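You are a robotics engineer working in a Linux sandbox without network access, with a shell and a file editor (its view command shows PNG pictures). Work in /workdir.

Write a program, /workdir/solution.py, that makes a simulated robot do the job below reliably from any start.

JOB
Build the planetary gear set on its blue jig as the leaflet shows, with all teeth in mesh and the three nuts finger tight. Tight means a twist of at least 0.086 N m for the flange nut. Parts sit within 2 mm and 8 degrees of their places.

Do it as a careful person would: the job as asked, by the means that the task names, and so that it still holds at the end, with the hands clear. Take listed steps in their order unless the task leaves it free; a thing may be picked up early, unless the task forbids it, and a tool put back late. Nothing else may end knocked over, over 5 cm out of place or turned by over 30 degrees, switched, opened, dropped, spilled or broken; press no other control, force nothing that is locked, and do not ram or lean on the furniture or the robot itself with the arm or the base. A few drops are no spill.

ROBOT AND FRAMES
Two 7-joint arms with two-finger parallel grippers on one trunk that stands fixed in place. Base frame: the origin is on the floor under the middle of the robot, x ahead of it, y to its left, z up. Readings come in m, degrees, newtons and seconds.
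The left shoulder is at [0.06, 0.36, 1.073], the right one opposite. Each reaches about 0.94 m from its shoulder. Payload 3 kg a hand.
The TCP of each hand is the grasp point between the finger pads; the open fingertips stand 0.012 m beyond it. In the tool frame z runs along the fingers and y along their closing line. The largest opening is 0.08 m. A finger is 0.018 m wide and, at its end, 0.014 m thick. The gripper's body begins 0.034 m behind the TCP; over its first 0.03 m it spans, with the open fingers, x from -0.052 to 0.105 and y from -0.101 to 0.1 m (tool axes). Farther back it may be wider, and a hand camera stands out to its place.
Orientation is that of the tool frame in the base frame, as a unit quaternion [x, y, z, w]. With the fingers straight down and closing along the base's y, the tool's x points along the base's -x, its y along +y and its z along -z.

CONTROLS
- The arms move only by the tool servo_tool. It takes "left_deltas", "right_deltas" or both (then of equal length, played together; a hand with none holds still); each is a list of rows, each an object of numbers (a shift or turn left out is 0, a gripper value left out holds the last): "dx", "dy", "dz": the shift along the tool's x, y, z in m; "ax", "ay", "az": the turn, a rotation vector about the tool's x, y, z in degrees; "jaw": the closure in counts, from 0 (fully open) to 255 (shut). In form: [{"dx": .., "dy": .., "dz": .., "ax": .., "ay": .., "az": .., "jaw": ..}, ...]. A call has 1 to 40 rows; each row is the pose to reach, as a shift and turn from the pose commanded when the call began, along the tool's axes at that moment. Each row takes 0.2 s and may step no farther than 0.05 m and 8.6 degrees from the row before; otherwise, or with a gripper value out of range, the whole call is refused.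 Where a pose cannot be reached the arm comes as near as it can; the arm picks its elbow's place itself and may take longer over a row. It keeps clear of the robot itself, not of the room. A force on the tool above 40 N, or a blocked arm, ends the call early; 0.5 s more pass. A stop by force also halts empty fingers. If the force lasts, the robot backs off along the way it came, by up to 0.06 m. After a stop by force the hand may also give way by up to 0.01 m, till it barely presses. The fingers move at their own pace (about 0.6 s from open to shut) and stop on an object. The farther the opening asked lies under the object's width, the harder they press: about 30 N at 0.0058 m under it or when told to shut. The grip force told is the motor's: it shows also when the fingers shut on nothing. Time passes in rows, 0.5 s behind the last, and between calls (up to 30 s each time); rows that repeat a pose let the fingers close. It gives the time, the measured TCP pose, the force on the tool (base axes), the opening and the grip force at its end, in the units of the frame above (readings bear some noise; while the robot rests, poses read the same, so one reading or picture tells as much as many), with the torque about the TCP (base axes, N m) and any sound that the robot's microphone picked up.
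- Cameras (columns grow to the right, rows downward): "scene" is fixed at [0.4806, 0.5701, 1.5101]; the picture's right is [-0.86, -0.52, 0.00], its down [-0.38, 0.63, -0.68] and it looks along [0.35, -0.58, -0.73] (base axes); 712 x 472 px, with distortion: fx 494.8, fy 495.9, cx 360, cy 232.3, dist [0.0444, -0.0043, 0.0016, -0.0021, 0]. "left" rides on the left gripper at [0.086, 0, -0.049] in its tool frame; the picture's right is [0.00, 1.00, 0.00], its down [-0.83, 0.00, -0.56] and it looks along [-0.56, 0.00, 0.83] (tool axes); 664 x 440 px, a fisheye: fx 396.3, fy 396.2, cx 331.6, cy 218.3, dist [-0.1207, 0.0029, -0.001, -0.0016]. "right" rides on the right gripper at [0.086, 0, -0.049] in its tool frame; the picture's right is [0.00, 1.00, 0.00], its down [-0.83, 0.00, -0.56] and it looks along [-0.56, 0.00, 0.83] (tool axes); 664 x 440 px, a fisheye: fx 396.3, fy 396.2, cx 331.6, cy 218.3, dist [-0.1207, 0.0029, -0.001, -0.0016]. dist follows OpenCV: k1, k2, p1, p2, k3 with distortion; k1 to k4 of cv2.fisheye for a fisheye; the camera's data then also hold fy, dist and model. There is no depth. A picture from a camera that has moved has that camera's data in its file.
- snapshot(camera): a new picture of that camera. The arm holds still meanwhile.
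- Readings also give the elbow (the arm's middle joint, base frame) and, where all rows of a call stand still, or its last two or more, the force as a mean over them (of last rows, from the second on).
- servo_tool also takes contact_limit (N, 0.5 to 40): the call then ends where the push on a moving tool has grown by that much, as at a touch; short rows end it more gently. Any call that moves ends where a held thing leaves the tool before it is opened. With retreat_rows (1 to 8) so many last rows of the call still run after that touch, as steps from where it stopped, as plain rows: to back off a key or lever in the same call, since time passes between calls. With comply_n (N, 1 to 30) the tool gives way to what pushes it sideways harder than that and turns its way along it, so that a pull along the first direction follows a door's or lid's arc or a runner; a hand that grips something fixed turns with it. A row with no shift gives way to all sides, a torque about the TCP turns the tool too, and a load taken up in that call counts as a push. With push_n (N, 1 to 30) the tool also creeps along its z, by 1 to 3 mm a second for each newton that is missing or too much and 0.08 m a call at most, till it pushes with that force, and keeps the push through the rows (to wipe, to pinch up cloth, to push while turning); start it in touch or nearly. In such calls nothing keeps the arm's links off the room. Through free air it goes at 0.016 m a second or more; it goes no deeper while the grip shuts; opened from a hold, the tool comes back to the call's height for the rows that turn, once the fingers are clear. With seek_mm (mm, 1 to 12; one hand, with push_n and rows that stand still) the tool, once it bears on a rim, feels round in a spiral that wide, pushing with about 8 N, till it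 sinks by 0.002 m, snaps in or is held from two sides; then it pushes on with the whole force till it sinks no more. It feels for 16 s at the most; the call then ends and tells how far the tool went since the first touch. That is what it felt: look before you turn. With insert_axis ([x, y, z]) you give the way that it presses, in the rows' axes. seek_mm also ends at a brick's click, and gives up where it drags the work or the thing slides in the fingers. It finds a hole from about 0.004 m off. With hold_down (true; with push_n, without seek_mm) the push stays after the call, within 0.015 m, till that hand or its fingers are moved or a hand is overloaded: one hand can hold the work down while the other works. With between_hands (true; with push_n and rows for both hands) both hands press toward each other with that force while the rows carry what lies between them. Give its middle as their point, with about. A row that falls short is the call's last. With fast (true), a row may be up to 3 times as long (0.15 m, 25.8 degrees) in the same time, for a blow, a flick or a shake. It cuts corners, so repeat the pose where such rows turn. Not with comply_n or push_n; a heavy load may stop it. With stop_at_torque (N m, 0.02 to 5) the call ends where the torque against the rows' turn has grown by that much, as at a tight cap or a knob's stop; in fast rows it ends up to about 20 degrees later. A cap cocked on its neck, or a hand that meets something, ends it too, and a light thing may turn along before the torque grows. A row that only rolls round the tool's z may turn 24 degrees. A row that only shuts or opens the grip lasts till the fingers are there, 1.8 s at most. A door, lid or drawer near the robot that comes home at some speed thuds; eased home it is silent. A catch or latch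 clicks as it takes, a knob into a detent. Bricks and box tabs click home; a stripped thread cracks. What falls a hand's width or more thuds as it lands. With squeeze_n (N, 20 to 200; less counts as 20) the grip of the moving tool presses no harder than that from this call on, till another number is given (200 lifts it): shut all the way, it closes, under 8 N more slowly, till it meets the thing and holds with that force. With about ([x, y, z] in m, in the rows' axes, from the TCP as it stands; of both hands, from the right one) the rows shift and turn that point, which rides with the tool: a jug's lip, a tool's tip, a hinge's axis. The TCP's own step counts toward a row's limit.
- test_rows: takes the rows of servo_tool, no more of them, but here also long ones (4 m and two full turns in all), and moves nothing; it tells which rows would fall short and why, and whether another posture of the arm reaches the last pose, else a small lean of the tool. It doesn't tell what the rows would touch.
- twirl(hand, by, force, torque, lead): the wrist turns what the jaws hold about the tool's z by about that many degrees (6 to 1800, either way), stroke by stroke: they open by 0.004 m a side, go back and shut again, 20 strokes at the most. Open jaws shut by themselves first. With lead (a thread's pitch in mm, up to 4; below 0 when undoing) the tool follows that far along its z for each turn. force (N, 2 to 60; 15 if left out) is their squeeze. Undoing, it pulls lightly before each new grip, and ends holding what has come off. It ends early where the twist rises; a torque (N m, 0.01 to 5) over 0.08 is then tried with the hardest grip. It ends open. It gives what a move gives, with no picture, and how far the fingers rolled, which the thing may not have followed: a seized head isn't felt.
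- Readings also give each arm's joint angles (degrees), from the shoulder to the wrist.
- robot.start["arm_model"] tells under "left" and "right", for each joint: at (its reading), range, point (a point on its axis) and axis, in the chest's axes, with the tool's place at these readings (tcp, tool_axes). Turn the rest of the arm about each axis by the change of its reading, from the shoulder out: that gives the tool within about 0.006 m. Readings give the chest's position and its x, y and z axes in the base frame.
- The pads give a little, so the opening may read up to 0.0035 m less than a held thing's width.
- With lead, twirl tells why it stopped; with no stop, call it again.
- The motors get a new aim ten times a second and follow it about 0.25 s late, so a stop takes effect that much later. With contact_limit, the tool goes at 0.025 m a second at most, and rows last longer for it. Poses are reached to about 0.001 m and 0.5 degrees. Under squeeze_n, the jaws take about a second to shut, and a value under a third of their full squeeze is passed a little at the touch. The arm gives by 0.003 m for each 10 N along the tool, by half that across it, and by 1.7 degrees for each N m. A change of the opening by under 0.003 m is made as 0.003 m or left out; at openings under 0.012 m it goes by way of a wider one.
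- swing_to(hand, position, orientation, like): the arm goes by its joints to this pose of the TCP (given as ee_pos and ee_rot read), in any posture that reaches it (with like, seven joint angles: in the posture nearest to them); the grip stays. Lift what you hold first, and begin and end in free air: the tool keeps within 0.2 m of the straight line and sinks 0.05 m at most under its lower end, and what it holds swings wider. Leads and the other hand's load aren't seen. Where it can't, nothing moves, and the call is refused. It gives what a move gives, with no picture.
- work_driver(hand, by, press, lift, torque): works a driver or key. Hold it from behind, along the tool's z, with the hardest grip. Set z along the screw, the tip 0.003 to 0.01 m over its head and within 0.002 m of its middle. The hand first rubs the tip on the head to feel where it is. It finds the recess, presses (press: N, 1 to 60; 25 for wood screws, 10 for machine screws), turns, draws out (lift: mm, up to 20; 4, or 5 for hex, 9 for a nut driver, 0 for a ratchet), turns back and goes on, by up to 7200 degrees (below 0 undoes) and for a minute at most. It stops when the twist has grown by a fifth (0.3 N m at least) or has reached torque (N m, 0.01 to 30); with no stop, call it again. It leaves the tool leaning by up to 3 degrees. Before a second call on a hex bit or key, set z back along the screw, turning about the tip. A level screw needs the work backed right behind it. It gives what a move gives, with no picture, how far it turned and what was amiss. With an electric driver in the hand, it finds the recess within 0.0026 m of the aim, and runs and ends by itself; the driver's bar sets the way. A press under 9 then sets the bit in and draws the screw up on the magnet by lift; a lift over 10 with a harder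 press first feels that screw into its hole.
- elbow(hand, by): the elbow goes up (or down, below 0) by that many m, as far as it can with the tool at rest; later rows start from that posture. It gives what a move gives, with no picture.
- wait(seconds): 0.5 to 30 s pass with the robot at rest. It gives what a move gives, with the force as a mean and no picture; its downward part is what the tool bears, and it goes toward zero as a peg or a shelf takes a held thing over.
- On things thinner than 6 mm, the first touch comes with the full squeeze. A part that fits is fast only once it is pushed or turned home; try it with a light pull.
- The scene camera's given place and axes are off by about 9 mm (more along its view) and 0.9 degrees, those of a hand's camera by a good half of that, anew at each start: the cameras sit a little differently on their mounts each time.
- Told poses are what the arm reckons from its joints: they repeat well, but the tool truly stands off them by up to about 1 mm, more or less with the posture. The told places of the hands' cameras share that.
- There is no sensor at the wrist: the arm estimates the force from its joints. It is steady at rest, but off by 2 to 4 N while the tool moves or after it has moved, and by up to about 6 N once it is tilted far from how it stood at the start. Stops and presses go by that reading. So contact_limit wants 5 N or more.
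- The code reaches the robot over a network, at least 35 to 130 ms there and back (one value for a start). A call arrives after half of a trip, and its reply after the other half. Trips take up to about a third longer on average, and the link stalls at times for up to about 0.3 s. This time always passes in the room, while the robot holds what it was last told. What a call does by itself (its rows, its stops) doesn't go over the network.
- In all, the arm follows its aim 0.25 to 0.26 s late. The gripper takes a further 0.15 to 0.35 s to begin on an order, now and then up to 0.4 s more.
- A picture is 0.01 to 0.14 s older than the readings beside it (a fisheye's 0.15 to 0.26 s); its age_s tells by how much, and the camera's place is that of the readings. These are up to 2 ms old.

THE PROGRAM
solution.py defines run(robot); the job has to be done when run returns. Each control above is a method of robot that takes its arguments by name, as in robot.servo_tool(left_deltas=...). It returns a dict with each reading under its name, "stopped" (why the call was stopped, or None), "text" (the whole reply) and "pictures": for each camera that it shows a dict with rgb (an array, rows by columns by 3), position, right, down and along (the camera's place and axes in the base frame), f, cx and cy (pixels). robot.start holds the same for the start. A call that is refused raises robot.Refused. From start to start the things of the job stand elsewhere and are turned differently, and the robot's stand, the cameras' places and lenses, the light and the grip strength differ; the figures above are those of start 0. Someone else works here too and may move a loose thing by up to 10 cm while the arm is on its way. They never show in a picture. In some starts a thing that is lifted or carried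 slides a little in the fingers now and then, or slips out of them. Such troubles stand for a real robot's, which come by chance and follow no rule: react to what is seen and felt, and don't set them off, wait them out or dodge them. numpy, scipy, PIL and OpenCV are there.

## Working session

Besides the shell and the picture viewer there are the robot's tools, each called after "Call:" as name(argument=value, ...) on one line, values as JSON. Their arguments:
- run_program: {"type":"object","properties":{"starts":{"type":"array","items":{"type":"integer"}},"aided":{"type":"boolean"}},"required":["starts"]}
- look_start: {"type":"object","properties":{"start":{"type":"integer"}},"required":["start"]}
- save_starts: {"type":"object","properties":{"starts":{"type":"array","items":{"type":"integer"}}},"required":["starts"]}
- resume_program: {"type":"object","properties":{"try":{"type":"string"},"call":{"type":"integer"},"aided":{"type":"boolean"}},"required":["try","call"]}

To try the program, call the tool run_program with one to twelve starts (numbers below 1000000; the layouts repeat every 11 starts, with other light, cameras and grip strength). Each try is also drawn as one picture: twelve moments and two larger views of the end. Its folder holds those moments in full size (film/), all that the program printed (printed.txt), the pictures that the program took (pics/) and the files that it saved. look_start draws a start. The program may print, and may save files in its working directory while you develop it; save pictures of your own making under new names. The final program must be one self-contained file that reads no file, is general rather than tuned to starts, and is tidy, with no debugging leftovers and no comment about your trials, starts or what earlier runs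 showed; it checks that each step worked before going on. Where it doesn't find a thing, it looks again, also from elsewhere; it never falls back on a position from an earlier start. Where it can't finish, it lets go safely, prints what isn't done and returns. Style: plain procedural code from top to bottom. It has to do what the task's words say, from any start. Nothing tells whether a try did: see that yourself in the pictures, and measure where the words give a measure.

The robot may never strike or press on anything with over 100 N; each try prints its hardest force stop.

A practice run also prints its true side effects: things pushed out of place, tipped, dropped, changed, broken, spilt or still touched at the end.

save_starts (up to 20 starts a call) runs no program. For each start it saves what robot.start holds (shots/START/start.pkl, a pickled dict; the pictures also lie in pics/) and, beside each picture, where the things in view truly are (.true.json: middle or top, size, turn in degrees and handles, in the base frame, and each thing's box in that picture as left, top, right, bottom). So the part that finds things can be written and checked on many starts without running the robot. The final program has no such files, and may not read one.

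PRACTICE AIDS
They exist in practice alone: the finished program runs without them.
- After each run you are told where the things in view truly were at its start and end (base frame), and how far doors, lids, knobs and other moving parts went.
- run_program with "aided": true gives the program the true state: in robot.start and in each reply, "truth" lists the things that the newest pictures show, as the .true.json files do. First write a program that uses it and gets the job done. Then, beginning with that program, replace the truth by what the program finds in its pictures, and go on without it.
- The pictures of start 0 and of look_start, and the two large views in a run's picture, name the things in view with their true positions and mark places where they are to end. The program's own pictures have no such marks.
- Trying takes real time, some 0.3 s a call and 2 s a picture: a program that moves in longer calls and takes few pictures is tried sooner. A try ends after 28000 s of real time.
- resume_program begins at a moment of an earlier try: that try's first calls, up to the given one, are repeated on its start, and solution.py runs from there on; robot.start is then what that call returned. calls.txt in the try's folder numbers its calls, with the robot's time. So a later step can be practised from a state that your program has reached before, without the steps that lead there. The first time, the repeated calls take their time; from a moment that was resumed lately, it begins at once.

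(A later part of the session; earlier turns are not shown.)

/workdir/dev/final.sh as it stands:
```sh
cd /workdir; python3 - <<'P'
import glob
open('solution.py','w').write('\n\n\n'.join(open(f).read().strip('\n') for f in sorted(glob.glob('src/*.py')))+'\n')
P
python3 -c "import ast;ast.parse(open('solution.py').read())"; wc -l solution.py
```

```bash
cd /workdir; cp tmp/solution_043.py solution.py; grep -v " seat " runs/045_start92/log.txt | sed -E 's/ +/ /g' | cut -c1-130
```

```text
167|305 PICK bearing left tilt 24 cost 6.42 gap 78 at [869. 73.8 739.6] lean 0
170|332 !! Setback: the bearing is no longer where it was.
208|375 survey 10 of 10 min 0.98
208|375 PICK bearing right tilt 31 cost 17.96 gap 77 at [876.1 -9.2 740.5] lean 0
222|425 !! Setback: something is in the way at the bearing.
262|470 survey 10 of 10 min 0.84
262|470 PICK bearing right tilt -31 cost 17.77 gap 77 at [875.3 -8.9 741. ] lean 0
276|521 got [-0. -0.1 -0.5] gap 16.70 N 41.50
290|544 seek it sank and bears again, or is held from two
291|546 in [-0.7 -3.1 2.7] up 0
296|554 !! The gear set is built and its nuts are tight.
296|554 END built 4 left 0 real 439
```

```bash
cd /workdir; bash dev/final.sh; cp solution.py tmp/solution_046.py; grep -c "truth\|open(\|pickle\|_dev" solution.py; awk 'length>120' solution.py | wc -l
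```

```text
1768 solution.py
0
0
```

Call:
run_program(starts=[98,99,100,101,102,103,104,105,106,107,108,109])

```text
start 98: the program ran to its end; ended at 1265 s after 835 calls; force stops 0; side effects: none; picture: runs/046_start98/film.png
truly, at the start (base frame, m): bronze thrust washer middle [0.81, -0.065, 0.759], turned -88.0 degrees; needle bearing middle [0.728, -0.006, 0.757], turned -166.0 degrees; planet gear middle [0.627, 0.137, 0.749], turned 91.0 degrees; needle bearing middle [0.589, 0.234, 0.749], turned 69.0 degrees; planet gear middle [0.657, 0.226, 0.749], turned 81.0 degrees; needle bearing middle [0.674, -0.049, 0.757], turned 90.0 degrees; planet gear middle [0.729, -0.108, 0.757], turned 87.0 degrees; sun gear middle [0.698, -0.218, 0.769], turned 68.0 degrees; ring gear middle [0.665, 0.454, 0.756], turned -102.0 degrees; three-armed plate middle [0.822, 0.4, 0.756], turned -18.0 degrees; flange nut middle [0.588, 0.045, 0.763], turned -88.0 degrees; flange nut middle [0.59, -0.021, 0.763], turned -88.0 degrees; flange nut middle [0.593, -0.087, 0.763], turned -88.0 degrees; parts board middle [0.722, 0.356, 0.751], turned -95.0 degrees; parts board middle [0.71, -0.017, 0.751], turned -88.0 degrees
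truly, at the end (base frame, m): planet gear middle [0.804, 0.165, 0.789], turned -169.0 degrees; planet gear middle [0.738, 0.202, 0.789], turned 25.0 degrees; planet gear middle [0.738, 0.127, 0.789], turned -146.0 degrees; sun gear middle [0.76, 0.165, 0.809], turned -180.0 degrees; ring gear middle [0.76, 0.165, 0.789], turned 29.0 degrees; three-armed plate middle [0.771, 0.165, 0.807], turned -90.0 degrees; flange nut middle [0.738, 0.127, 0.81], turned -124.0 degrees; flange nut middle [0.804, 0.165, 0.81], turned -146.0 degrees; flange nut middle [0.738, 0.203, 0.81], turned -96.0 degrees; parts board middle [0.722, 0.356, 0.751], turned -95.0 degrees; parts board middle [0.71, -0.017, 0.751], turned -88.0 degrees
Setback: the washer is not on its seat.
Setback: the bearing is no longer where it was.
The gear set is built and its nuts are tight.

start 99: the program ran to its end; ended at 1078 s after 689 calls; force stops 0; side effects: none; picture: runs/046_start99/film.png
truly, at the start (base frame, m): bronze thrust washer middle [0.825, -0.164, 0.759], turned -89.0 degrees; needle bearing middle [0.655, 0.025, 0.749], turned 90.0 degrees; planet gear middle [0.792, -0.042, 0.757], turned -41.0 degrees; needle bearing middle [0.722, -0.026, 0.757], turned 132.0 degrees; planet gear middle [0.593, 0.063, 0.749], turned 160.0 degrees; needle bearing middle [0.772, -0.184, 0.757], turned -25.0 degrees; planet gear middle [0.848, -0.296, 0.749], turned 58.0 degrees; sun gear middle [0.762, -0.277, 0.769], turned 130.0 degrees; ring gear middle [0.638, 0.256, 0.757], turned 11.0 degrees; three-armed plate middle [0.823, 0.174, 0.758], turned -149.0 degrees; flange nut middle [0.605, -0.049, 0.763], turned -89.0 degrees; flange nut middle [0.606, -0.115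, 0.763], turned -89.0 degrees; flange nut middle [0.607, -0.181, 0.763], turned -89.0 degrees; parts board middle [0.726, -0.113, 0.751], turned -89.0 degrees; parts board middle [0.735, 0.26, 0.751], turned -90.0 degrees
truly, at the end (base frame, m): planet gear middle [0.738, 0.027, 0.789], turned -72.0 degrees; planet gear middle [0.804, 0.064, 0.789], turned 23.0 degrees; planet gear middle [0.738, 0.103, 0.789], turned 96.0 degrees; sun gear middle [0.76, 0.065, 0.809], turned -120.0 degrees; ring gear middle [0.76, 0.065, 0.789], turned 43.0 degrees; three-armed plate middle [0.771, 0.065, 0.807], turned -90.0 degrees; flange nut middle [0.738, 0.103, 0.81], turned -30.0 degrees; flange nut middle [0.804, 0.065, 0.81], turned -180.0 degrees; flange nut middle [0.738, 0.027, 0.81], turned -121.0 degrees; parts board middle [0.726, -0.113, 0.751], turned -89.0 degrees; parts board middle [0.735, 0.26, 0.751], turned -90.0 degrees
The gear set is built and its nuts are tight.

start 100: the program ran to its end; ended at 1271 s after 824 calls; force stops 0; side effects: none; picture: runs/046_start100/film.png
truly, at the start (base frame, m): bronze thrust washer middle [0.833, -0.247, 0.759], turned -90.0 degrees; needle bearing middle [0.853, -0.111, 0.757], turned 21.0 degrees; planet gear middle [0.698, -0.365, 0.749], turned 98.0 degrees; needle bearing middle [0.811, 0.09, 0.759], turned -78.0 degrees; planet gear middle [0.606, 0.036, 0.749], turned -130.0 degrees; needle bearing middle [0.633, -0.062, 0.749], turned -20.0 degrees; planet gear middle [0.787, -0.347, 0.749], turned 141.0 degrees; sun gear middle [0.949, -0.316, 0.769], turned -28.0 degrees; ring gear middle [0.626, 0.195, 0.757], turned 84.0 degrees; three-armed plate middle [0.768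, 0.305, 0.756], turned 96.0 degrees; flange nut middle [0.615, -0.129, 0.763], turned -90.0 degrees; flange nut middle [0.615, -0.195, 0.763], turned -90.0 degrees; flange nut middle [0.615, -0.261, 0.763], turned -90.0 degrees; parts board middle [0.735, -0.195, 0.751], turned -90.0 degrees; parts board middle [0.735, 0.222, 0.751], turned -91.0 degrees
truly, at the end (base frame, m): planet gear middle [0.738, 0.052, 0.789], turned -140.0 degrees; planet gear middle [0.803, 0.015, 0.789], turned -140.0 degrees; planet gear middle [0.738, -0.023, 0.789], turned 148.0 degrees; sun gear middle [0.76, 0.015, 0.809], turned -77.0 degrees; ring gear middle [0.76, 0.015, 0.789], turned 45.0 degrees; three-armed plate middle [0.754, 0.024, 0.807], turned 30.0 degrees; flange nut middle [0.804, 0.015, 0.81], turned -110.0 degrees; flange nut middle [0.738, 0.053, 0.81], turned -46.0 degrees; flange nut middle [0.738, -0.023, 0.81], turned -30.0 degrees; parts board middle [0.735, -0.195, 0.751], turned -90.0 degrees; parts board middle [0.735, 0.222, 0.751], turned -91.0 degrees
Setback: the bearing slipped out of the fingers.
Setback: the planet is no longer where it was.
The gear set is built and its nuts are tight.

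start 101: the program ran to its end; ended at 1066 s after 701 calls; force stops 0; side effects: none; picture: runs/046_start101/film.png
truly, at the start (base frame, m): bronze thrust washer middle [0.833, -0.147, 0.759], turned -90.0 degrees; needle bearing middle [0.593, 0.098, 0.749], turned -20.0 degrees; planet gear middle [0.734, -0.224, 0.749], turned 87.0 degrees; needle bearing middle [0.56, -0.169, 0.749], turned 134.0 degrees; planet gear middle [0.613, 0.04, 0.749], turned 81.0 degrees; needle bearing middle [0.728, -0.014, 0.757], turned 173.0 degrees; planet gear middle [0.735, -0.126, 0.757], turned -18.0 degrees; sun gear middle [0.65, 0.118, 0.774], turned -76.0 degrees; ring gear middle [0.619, 0.422, 0.755], turned 143.0 degrees; three-armed plate middle [0.801, 0.355, 0.766], turned -89.0 degrees; flange nut middle [0.615, -0.029, 0.763], turned -90.0 degrees; flange nut middle [0.615, -0.095, 0.763], turned -90.0 degrees; flange nut middle [0.615, -0.161, 0.763], turned -90.0 degrees; parts board middle [0.714, 0.354, 0.751], turned -89.0 degrees; parts board middle [0.735, -0.095, 0.751], turned -90.0 degrees; leaflet middle [0.996, 0.115, 0.873], turned -90.0 degrees
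truly, at the end (base frame, m): planet gear middle [0.738, 0.077, 0.789], turned 25.0 degrees; planet gear middle [0.804, 0.115, 0.789], turned 2.0 degrees; planet gear middle [0.738, 0.152, 0.789], turned -22.0 degrees; sun gear middle [0.76, 0.115, 0.809], turned -136.0 degrees; ring gear middle [0.76, 0.115, 0.789], turned -96.0 degrees; three-armed plate middle [0.771, 0.115, 0.807], turned -90.0 degrees; flange nut middle [0.804, 0.115, 0.81], turned -140.0 degrees; flange nut middle [0.738, 0.153, 0.81], turned -88.0 degrees; flange nut middle [0.738, 0.077, 0.81], turned -119.0 degrees; parts board middle [0.714, 0.354, 0.751], turned -89.0 degrees; parts board middle [0.735, -0.095, 0.751], turned -90.0 degrees; leaflet middle [0.996, 0.115, 0.873], turned -90.0 degrees
The gear set is built and its nuts are tight.

start 102: the program ran to its end; ended at 1195 s after 760 calls; force stops 0; side effects: none; picture: runs/046_start102/film.png
truly, at the start (base frame, m): bronze thrust washer middle [0.819, -0.252, 0.759], turned -90.0 degrees; needle bearing middle [0.576, 0.013, 0.749], turned -55.0 degrees; planet gear middle [0.631, 0.073, 0.749], turned 173.0 degrees; needle bearing middle [0.644, -0.333, 0.749], turned -27.0 degrees; planet gear middle [0.6, -0.042, 0.749], turned 150.0 degrees; needle bearing middle [0.853, -0.085, 0.749], turned 151.0 degrees; planet gear middle [0.703, -0.35, 0.749], turned -114.0 degrees; sun gear middle [0.74, -0.155, 0.777], turned -130.0 degrees; ring gear middle [0.631, 0.275, 0.755], turned 41.0 degrees; three-armed plate middle [0.792, 0.269, 0.756], turned 84.0 degrees; flange nut middle [0.602, -0.132, 0.763], turned -90.0 degrees; flange nut middle [0.602, -0.198, 0.763], turned -90.0 degrees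; flange nut middle [0.601, -0.264, 0.763], turned -90.0 degrees; parts board middle [0.722, -0.199, 0.751], turned -90.0 degrees; parts board middle [0.725, 0.202, 0.751], turned -90.0 degrees
truly, at the end (base frame, m): planet gear middle [0.738, 0.053, 0.789], turned 145.0 degrees; planet gear middle [0.804, 0.015, 0.789], turned 97.0 degrees; planet gear middle [0.738, -0.023, 0.789], turned -119.0 degrees; sun gear middle [0.76, 0.015, 0.809], turned -46.0 degrees; ring gear middle [0.76, 0.015, 0.789], turned 177.0 degrees; three-armed plate middle [0.754, 0.024, 0.807], turned 30.0 degrees; flange nut middle [0.804, 0.015, 0.81], turned -107.0 degrees; flange nut middle [0.738, 0.053, 0.81], turned -5.0 degrees; flange nut middle [0.738, -0.023, 0.81], turned -28.0 degrees; parts board middle [0.721, -0.202, 0.751], turned -91.0 degrees; parts board middle [0.725, 0.202, 0.751], turned -90.0 degrees
Setback: the planet is no longer where it was.
The gear set is built and its nuts are tight.

start 103: the program did not end by itself; ended at 710 s after 484 calls; force stops 0; side effects: none; picture: runs/046_start103/film.png
truly, at the start (base frame, m): bronze thrust washer middle [0.833, -0.247, 0.759], turned -90.0 degrees; needle bearing middle [0.869, 0.074, 0.749], turned 158.0 degrees; planet gear middle [0.623, -0.021, 0.749], turned -126.0 degrees; needle bearing middle [0.628, 0.053, 0.749], turned -80.0 degrees; planet gear middle [0.679, -0.142, 0.757], turned 60.0 degrees; needle bearing middle [0.815, -0.332, 0.749], turned -77.0 degrees; planet gear middle [0.745, -0.229, 0.757], turned 44.0 degrees; sun gear middle [0.93, -0.306, 0.769], turned 22.0 degrees; ring gear middle [0.61, 0.163, 0.755], turned 83.0 degrees; three-armed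 plate middle [0.803, 0.288, 0.756], turned -107.0 degrees; flange nut middle [0.615, -0.129, 0.763], turned -90.0 degrees; flange nut middle [0.615, -0.195, 0.763], turned -90.0 degrees; flange nut middle [0.615, -0.261, 0.763], turned -90.0 degrees; parts board middle [0.728, 0.231, 0.751], turned -91.0 degrees; parts board middle [0.735, -0.195, 0.751], turned -90.0 degrees
truly, at the end (base frame, m): needle bearing middle [0.738, -0.023, 0.789], turned -165.0 degrees; planet gear middle [0.804, 0.015, 0.789], turned -167.0 degrees; needle bearing middle [0.804, 0.015, 0.789], turned -113.0 degrees; planet gear middle [0.738, -0.023, 0.789], turned 92.0 degrees; needle bearing middle [0.738, 0.053, 0.789], turned 23.0 degrees; planet gear middle [0.738, 0.053, 0.789], turned 164.0 degrees; sun gear middle [0.76, 0.015, 0.809], turned 1.0 degrees; ring gear middle [0.756, 0.016, 0.799], turned 105.0 degrees; three-armed plate middle [0.803, 0.288, 0.756], turned -107.0 degrees; flange nut middle [0.615, -0.129, 0.763], turned -90.0 degrees; flange nut middle [0.615, -0.195, 0.763], turned -90.0 degrees; flange nut middle [0.615, -0.261, 0.763], turned -90.0 degrees; parts board middle [0.735, -0.195, 0.751], turned -90.0 degrees; leaflet middle [0.996, 0.015, 0.873], turned -90.0 degrees; parts board middle [0.728, 0.231, 0.751], turned -91.0 degrees
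Setback: the bearing slipped out of the fingers.
Setback: the sun slipped out of the fingers.
Setback: the right hand was held up: stopped in row 2 (right hand): the held thing left the tool; the commanded pose is now the measured one.
Setback: the ring is not on its seat.

start 104: the program ran to its end; ended at 1145 s after 744 calls; force stops 0; side effects: none; picture: runs/046_start104/film.png
truly, at the start (base frame, m): bronze thrust washer middle [0.833, -0.247, 0.759], turned -90.0 degrees; needle bearing middle [0.66, 0.018, 0.749], turned -90.0 degrees; planet gear middle [0.567, -0.173, 0.749], turned 14.0 degrees; needle bearing middle [0.603, 0.065, 0.749], turned 46.0 degrees; planet gear middle [0.763, -0.362, 0.749], turned -131.0 degrees; needle bearing middle [0.672, -0.082, 0.749], turned 68.0 degrees; planet gear middle [0.606, 0.001, 0.749], turned 51.0 degrees; sun gear middle [0.68, -0.266, 0.777], turned -120.0 degrees; ring gear middle [0.643, 0.289, 0.755], turned -110.0 degrees; three-armed plate middle [0.813, 0.28, 0.756], turned -45.0 degrees; flange nut middle [0.615, -0.129, 0.763], turned -90.0 degrees; flange nut middle [0.615, -0.195, 0.763], turned -90.0 degrees; flange nut middle [0.615, -0.261, 0.763], turned -90.0 degrees; parts board middle [0.729, 0.206, 0.751], turned -92.0 degrees; parts board middle [0.735, -0.195, 0.751], turned -90.0 degrees
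truly, at the end (base frame, m): planet gear middle [0.738, 0.053, 0.789], turned -24.0 degrees; planet gear middle [0.738, -0.023, 0.789], turned -120.0 degrees; planet gear middle [0.804, 0.015, 0.789], turned 23.0 degrees; sun gear middle [0.76, 0.015, 0.809], turned -30.0 degrees; ring gear middle [0.76, 0.015, 0.789], turned 37.0 degrees; three-armed plate middle [0.771, 0.015, 0.807], turned -90.0 degrees; flange nut middle [0.804, 0.015, 0.81], turned -126.0 degrees; flange nut middle [0.738, 0.053, 0.81], turned -48.0 degrees; flange nut middle [0.738, -0.023, 0.81], turned -37.0 degrees; parts board middle [0.729, 0.206, 0.751], turned -92.0 degrees; parts board middle [0.735, -0.195, 0.751], turned -90.0 degrees
Setback: the planet is no longer where it was.
The gear set is built and its nuts are tight.

start 105: the program ran to its end; ended at 1224 s after 770 calls; force stops 1, the hardest at 40 N; side effects: none; picture: runs/046_start105/film.png
truly, at the start (base frame, m): bronze thrust washer middle [0.626, -0.057, 0.759], turned -135.0 degrees; needle bearing middle [0.384, 0.037, 0.749], turned -63.0 degrees; planet gear middle [0.68, 0.091, 0.757], turned 32.0 degrees; needle bearing middle [0.788, 0.049, 0.749], turned -37.0 degrees; planet gear middle [0.472, -0.043, 0.749], turned 25.0 degrees; needle bearing middle [0.683, 0.151, 0.759], turned 135.0 degrees; planet gear middle [0.629, 0.043, 0.757], turned 107.0 degrees; sun gear middle [0.723, -0.166, 0.769], turned 42.0 degrees; ring gear middle [0.896, 0.448, 0.757], turned 112.0 degrees; three-armed plate middle [0.665, 0.289, 0.748], turned -117.0 degrees; flange nut middle [0.556, 0.181, 0.763], turned -135.0 degrees; flange nut middle [0.509, 0.134, 0.763], turned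 -135.0 degrees; flange nut middle [0.462, 0.088, 0.763], turned -135.0 degrees; parts board middle [0.594, 0.049, 0.751], turned -135.0 degrees; leaflet middle [0.927, 0.014, 0.873], turned -135.0 degrees
truly, at the end (base frame, m): planet gear middle [0.718, 0.169, 0.789], turned 171.0 degrees; planet gear middle [0.791, 0.149, 0.789], turned 73.0 degrees; planet gear middle [0.771, 0.223, 0.789], turned 123.0 degrees; sun gear middle [0.76, 0.181, 0.809], turned 120.0 degrees; ring gear middle [0.76, 0.18, 0.789], turned -9.0 degrees; three-armed plate middle [0.768, 0.173, 0.807], turned -135.0 degrees; flange nut middle [0.771, 0.223, 0.81], turned -174.0 degrees; flange nut middle [0.718, 0.169, 0.81], turned -112.0 degrees; flange nut middle [0.791, 0.149, 0.81], turned -132.0 degrees; parts board middle [0.594, 0.05, 0.751], turned -135.0 degrees; leaflet middle [0.927, 0.014, 0.873], turned -135.0 degrees
Setback: the nut does not go in.
Setback: the nut slipped out of the fingers.
The gear set is built and its nuts are tight.

start 106: the program ran to its end; ended at 1242 s after 767 calls; force stops 0; side effects: none; picture: runs/046_start106/film.png
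truly, at the start (base frame, m): bronze thrust washer middle [0.833, -0.247, 0.759], turned -90.0 degrees; needle bearing middle [0.565, -0.156, 0.749], turned 5.0 degrees; planet gear middle [0.81, -0.384, 0.749], turned -59.0 degrees; needle bearing middle [0.629, -0.05, 0.749], turned -159.0 degrees; planet gear middle [0.617, 0.022, 0.749], turned 126.0 degrees; needle bearing middle [0.754, -0.196, 0.757], turned 45.0 degrees; planet gear middle [0.732, -0.301, 0.754], turned -10.0 degrees; sun gear middle [0.935, -0.283, 0.769], turned 53.0 degrees; ring gear middle [0.614, 0.261, 0.757], turned -48.0 degrees; three-armed plate middle [0.855, 0.328, 0.754], turned 3.0 degrees; flange nut middle [0.615, -0.129, 0.763], turned -90.0 degrees; flange nut middle [0.615, -0.195, 0.763], turned -90.0 degrees; flange nut middle [0.615, -0.261, 0.763], turned -90.0 degrees; parts board middle [0.725, 0.237, 0.751], turned -88.0 degrees; parts board middle [0.735, -0.195, 0.751], turned -90.0 degrees
truly, at the end (base frame, m): planet gear middle [0.739, 0.053, 0.789], turned 22.0 degrees; planet gear middle [0.804, 0.015, 0.789], turned 94.0 degrees; planet gear middle [0.738, -0.023, 0.789], turned 48.0 degrees; sun gear middle [0.76, 0.015, 0.809], turned 16.0 degrees; ring gear middle [0.761, 0.015, 0.789], turned 56.0 degrees; three-armed plate middle [0.755, 0.024, 0.807], turned 30.0 degrees; flange nut middle [0.804, 0.015, 0.81], turned -81.0 degrees; flange nut middle [0.738, -0.023, 0.81], turned -97.0 degrees; flange nut middle [0.738, 0.053, 0.81], turned -50.0 degrees; parts board middle [0.725, 0.237, 0.751], turned -88.0 degrees; parts board middle [0.734, -0.195, 0.751], turned -90.0 degrees
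Setback: the nut slipped out of the fingers.
The gear set is built and its nuts are tight.

start 107: the program ran to its end; ended at 1126 s after 708 calls; force stops 0; side effects: none; picture: runs/046_start107/film.png
truly, at the start (base frame, m): bronze thrust washer middle [0.829, -0.251, 0.759], turned -89.0 degrees; needle bearing middle [0.77, -0.203, 0.757], turned 174.0 degrees; planet gear middle [0.623, 0.073, 0.749], turned -134.0 degrees; needle bearing middle [0.572, 0.011, 0.749], turned 80.0 degrees; planet gear middle [0.606, -0.045, 0.749], turned 39.0 degrees; needle bearing middle [0.725, -0.161, 0.757], turned -105.0 degrees; planet gear middle [0.923, -0.271, 0.749], turned 170.0 degrees; sun gear middle [0.718, -0.09, 0.774], turned -90.0 degrees; ring gear middle [0.638, 0.261, 0.756], turned -92.0 degrees; three-armed plate middle [0.829, 0.287, 0.756], turned 81.0 degrees; flange nut middle [0.609, -0.137, 0.763], turned -89.0 degrees; flange nut middle [0.61, -0.203, 0.763], turned -89.0 degrees; flange nut middle [0.611, -0.269, 0.763], turned -89.0 degrees; parts board middle [0.735, 0.21, 0.751], turned -90.0 degrees; parts board middle [0.73, -0.201, 0.751], turned -89.0 degrees
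truly, at the end (base frame, m): planet gear middle [0.738, 0.053, 0.789], turned -167.0 degrees; planet gear middle [0.804, 0.015, 0.789], turned -23.0 degrees; planet gear middle [0.738, -0.023, 0.789], turned -166.0 degrees; sun gear middle [0.76, 0.015, 0.809], turned -106.0 degrees; ring gear middle [0.76, 0.015, 0.789], turned -130.0 degrees; three-armed plate middle [0.754, 0.025, 0.807], turned 30.0 degrees; flange nut middle [0.804, 0.015, 0.81], turned -53.0 degrees; flange nut middle [0.738, -0.023, 0.81], turned -91.0 degrees; flange nut middle [0.738, 0.053, 0.81], turned -11.0 degrees; parts board middle [0.735, 0.21, 0.751], turned -90.0 degrees; parts board middle [0.729, -0.201, 0.751], turned -89.0 degrees
The gear set is built and its nuts are tight.

start 108: the program ran to its end; ended at 1217 s after 726 calls; force stops 0; side effects: none; picture: runs/046_start108/film.png
truly, at the start (base frame, m): bronze thrust washer middle [0.817, -0.139, 0.759], turned -88.0 degrees; needle bearing middle [0.871, 0.175, 0.749], turned 65.0 degrees; planet gear middle [0.861, -0.232, 0.749], turned -161.0 degrees; needle bearing middle [0.781, 0.206, 0.749], turned 180.0 degrees; planet gear middle [0.648, -0.119, 0.757], turned 87.0 degrees; needle bearing middle [0.866, 0.136, 0.749], turned -91.0 degrees; planet gear middle [0.683, -0.245, 0.749], turned 27.0 degrees; sun gear middle [0.761, -0.057, 0.777], turned 86.0 degrees; ring gear middle [0.622, 0.337, 0.757], turned -46.0 degrees; three-armed plate middle [0.626, 0.107, 0.752], turned 23.0 degrees; flange nut middle [0.594, -0.03, 0.763], turned -88.0 degrees; flange nut middle [0.597, -0.096, 0.763], turned -88.0 degrees; flange nut middle [0.6, -0.162, 0.763], turned -88.0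 degrees; parts board middle [0.734, 0.334, 0.751], turned -95.0 degrees; parts board middle [0.717, -0.091, 0.751], turned -88.0 degrees
truly, at the end (base frame, m): planet gear middle [0.738, 0.077, 0.789], turned -119.0 degrees; planet gear middle [0.804, 0.115, 0.789], turned 73.0 degrees; planet gear middle [0.738, 0.153, 0.789], turned 49.0 degrees; sun gear middle [0.76, 0.115, 0.809], turned 180.0 degrees; ring gear middle [0.76, 0.115, 0.789], turned -30.0 degrees; three-armed plate middle [0.755, 0.124, 0.807], turned 30.0 degrees; flange nut middle [0.804, 0.115, 0.81], turned -142.0 degrees; flange nut middle [0.738, 0.153, 0.81], turned -88.0 degrees; flange nut middle [0.738, 0.077, 0.81], turned -121.0 degrees; parts board middle [0.734, 0.334, 0.751], turned -95.0 degrees; parts board middle [0.717, -0.091, 0.751], turned -88.0 degrees
The gear set is built and its nuts are tight.

start 109: the program ran to its end; ended at 1090 s after 710 calls; force stops 0; side effects: none; picture: runs/046_start109/film.png
truly, at the start (base frame, m): bronze thrust washer middle [0.81, -0.065, 0.759], turned -88.0 degrees; needle bearing middle [0.728, -0.006, 0.757], turned -166.0 degrees; planet gear middle [0.627, 0.137, 0.749], turned 91.0 degrees; needle bearing middle [0.589, 0.234, 0.749], turned 69.0 degrees; planet gear middle [0.657, 0.226, 0.749], turned 81.0 degrees; needle bearing middle [0.674, -0.049, 0.757], turned 90.0 degrees; planet gear middle [0.729, -0.108, 0.757], turned 87.0 degrees; sun gear middle [0.698, -0.218, 0.769], turned 68.0 degrees; ring gear middle [0.665, 0.454, 0.756], turned -102.0 degrees; three-armed plate middle [0.822, 0.4, 0.756], turned -18.0 degrees; flange nut middle [0.588, 0.045, 0.763], turned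 -88.0 degrees; flange nut middle [0.59, -0.021, 0.763], turned -88.0 degrees; flange nut middle [0.593, -0.087, 0.763], turned -88.0 degrees; parts board middle [0.722, 0.356, 0.751], turned -95.0 degrees; parts board middle [0.71, -0.017, 0.751], turned -88.0 degrees
truly, at the end (base frame, m): planet gear middle [0.804, 0.165, 0.789], turned -168.0 degrees; planet gear middle [0.738, 0.202, 0.789], turned 24.0 degrees; planet gear middle [0.738, 0.127, 0.789], turned -142.0 degrees; sun gear middle [0.76, 0.165, 0.809], turned 180.0 degrees; ring gear middle [0.761, 0.164, 0.789], turned 30.0 degrees; three-armed plate middle [0.771, 0.164, 0.807], turned -90.0 degrees; flange nut middle [0.738, 0.127, 0.81], turned -121.0 degrees; flange nut middle [0.738, 0.203, 0.81], turned -88.0 degrees; flange nut middle [0.804, 0.165, 0.81], turned -140.0 degrees; parts board middle [0.722, 0.356, 0.751], turned -95.0 degrees; parts board middle [0.71, -0.017, 0.751], turned -88.0 degrees
The gear set is built and its nuts are tight.
```

```bash
cd /workdir; ls runs/046_start103; cat runs/046_start103/printed.txt | tail -30; tail -30 runs/046_start103/calls.txt
```

```text
calls.txt
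film
film.png
pics
printed.txt
solution.py
Setback: the bearing slipped out of the fingers.
Setback: the sun slipped out of the fingers.
Setback: the right hand was held up: stopped in row 2 (right hand): the held thing left the tool; the commanded pose is now the measured one.
Setback: the ring is not on its seat.
455 679.4 s snapshot
456 681.2 s servo_tool
457 681.2 s snapshot
458 683.0 s servo_tool
459 683.1 s snapshot
460 684.8 s servo_tool
461 684.9 s snapshot
462 686.6 s servo_tool
463 686.7 s snapshot
464 688.4 s servo_tool
465 688.4 s snapshot
466 692.0 s servo_tool
467 695.9 s servo_tool
468 695.9 s snapshot
469 697.7 s servo_tool
470 697.7 s snapshot
471 699.1 s servo_tool
472 699.2 s snapshot
473 700.9 s servo_tool
474 701.0 s snapshot
475 702.6 s servo_tool
476 702.7 s snapshot
477 704.6 s servo_tool
478 704.6 s snapshot
479 706.4 s servo_tool
480 706.4 s snapshot
481 708.2 s servo_tool
482 708.3 s snapshot
483 710.0 s servo_tool
484 710.0 s snapshot
```

```bash
cd /workdir; wc -l src/*; cat src/90_main.py
```

```text
  147 src/10_base.py
  224 src/20_motion.py
  108 src/30_camera.py
   83 src/40_models.py
  157 src/50_match.py
   46 src/55_calib.py
  249 src/60_find.py
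  107 src/65_survey.py
  229 src/70_plan.py
  355 src/80_steps.py
   63 src/90_main.py
 1768 total


# ---------------------------------------------------------------- the job

def steps_left():
    wanted = ORDER[len(world.built):]
    untightened = wanted.count("nut") + sum(part.loose for part in world.built)
    return [f"put on the {kind}" for kind in wanted] + ["tighten a nut"] * untightened


def next_step():
    if world.jig is not None:
        for hand in HANDS:
            attempt(unwind, hand)
    if not world.calibrated:
        find_jig()
    elif world.held:
        set_down()
    elif len(world.built) == len(ORDER):
        tighten(next(part for part in world.built if part.loose))
    elif world.stale:
        survey()
    else:
        build_in(ORDER[len(world.built)])


def attempt(step, *arguments):
    """Take a step; after a setback, or pictures that make no sense, the loose parts must be found anew."""
    try:
        step(*arguments)
    except (Setback, ValueError, cv2.error) as setback:
        print(f"Setback: {setback}.")
        world.stale = True


def withdraw(hand, pose):
    rise(hand)
    cross(hand, pose)


def run(robot):
    vars(world).update(robot=robot, readings=dict(robot.start), mount={name: np.eye(4) for name in CAMERAS},
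                       jig=None, calibrated=False, table=None, stale=True, surveys=0,
                       loose=[], built=[], pegs=[], held=None, stuck=set(), failed=[])
    home = {hand: tool(hand) for hand in HANDS}
    fewest, tries = len(steps_left()), 0
    while steps_left() and tries < 16:
        attempt(next_step)
        tries += 1
        if len(steps_left()) < fewest:
            fewest, tries = len(steps_left()), 0

    for step in (set_down, let_go):
        if world.held:
            attempt(step)
    for hand in HANDS:
        attempt(park, hand)
    for hand in HANDS:
        attempt(withdraw, hand, home[hand])
    if steps_left():
        print("Not done: " + ", ".join(steps_left()) + ".")
    else:
        print("The gear set is built and its nuts are tight.")
```

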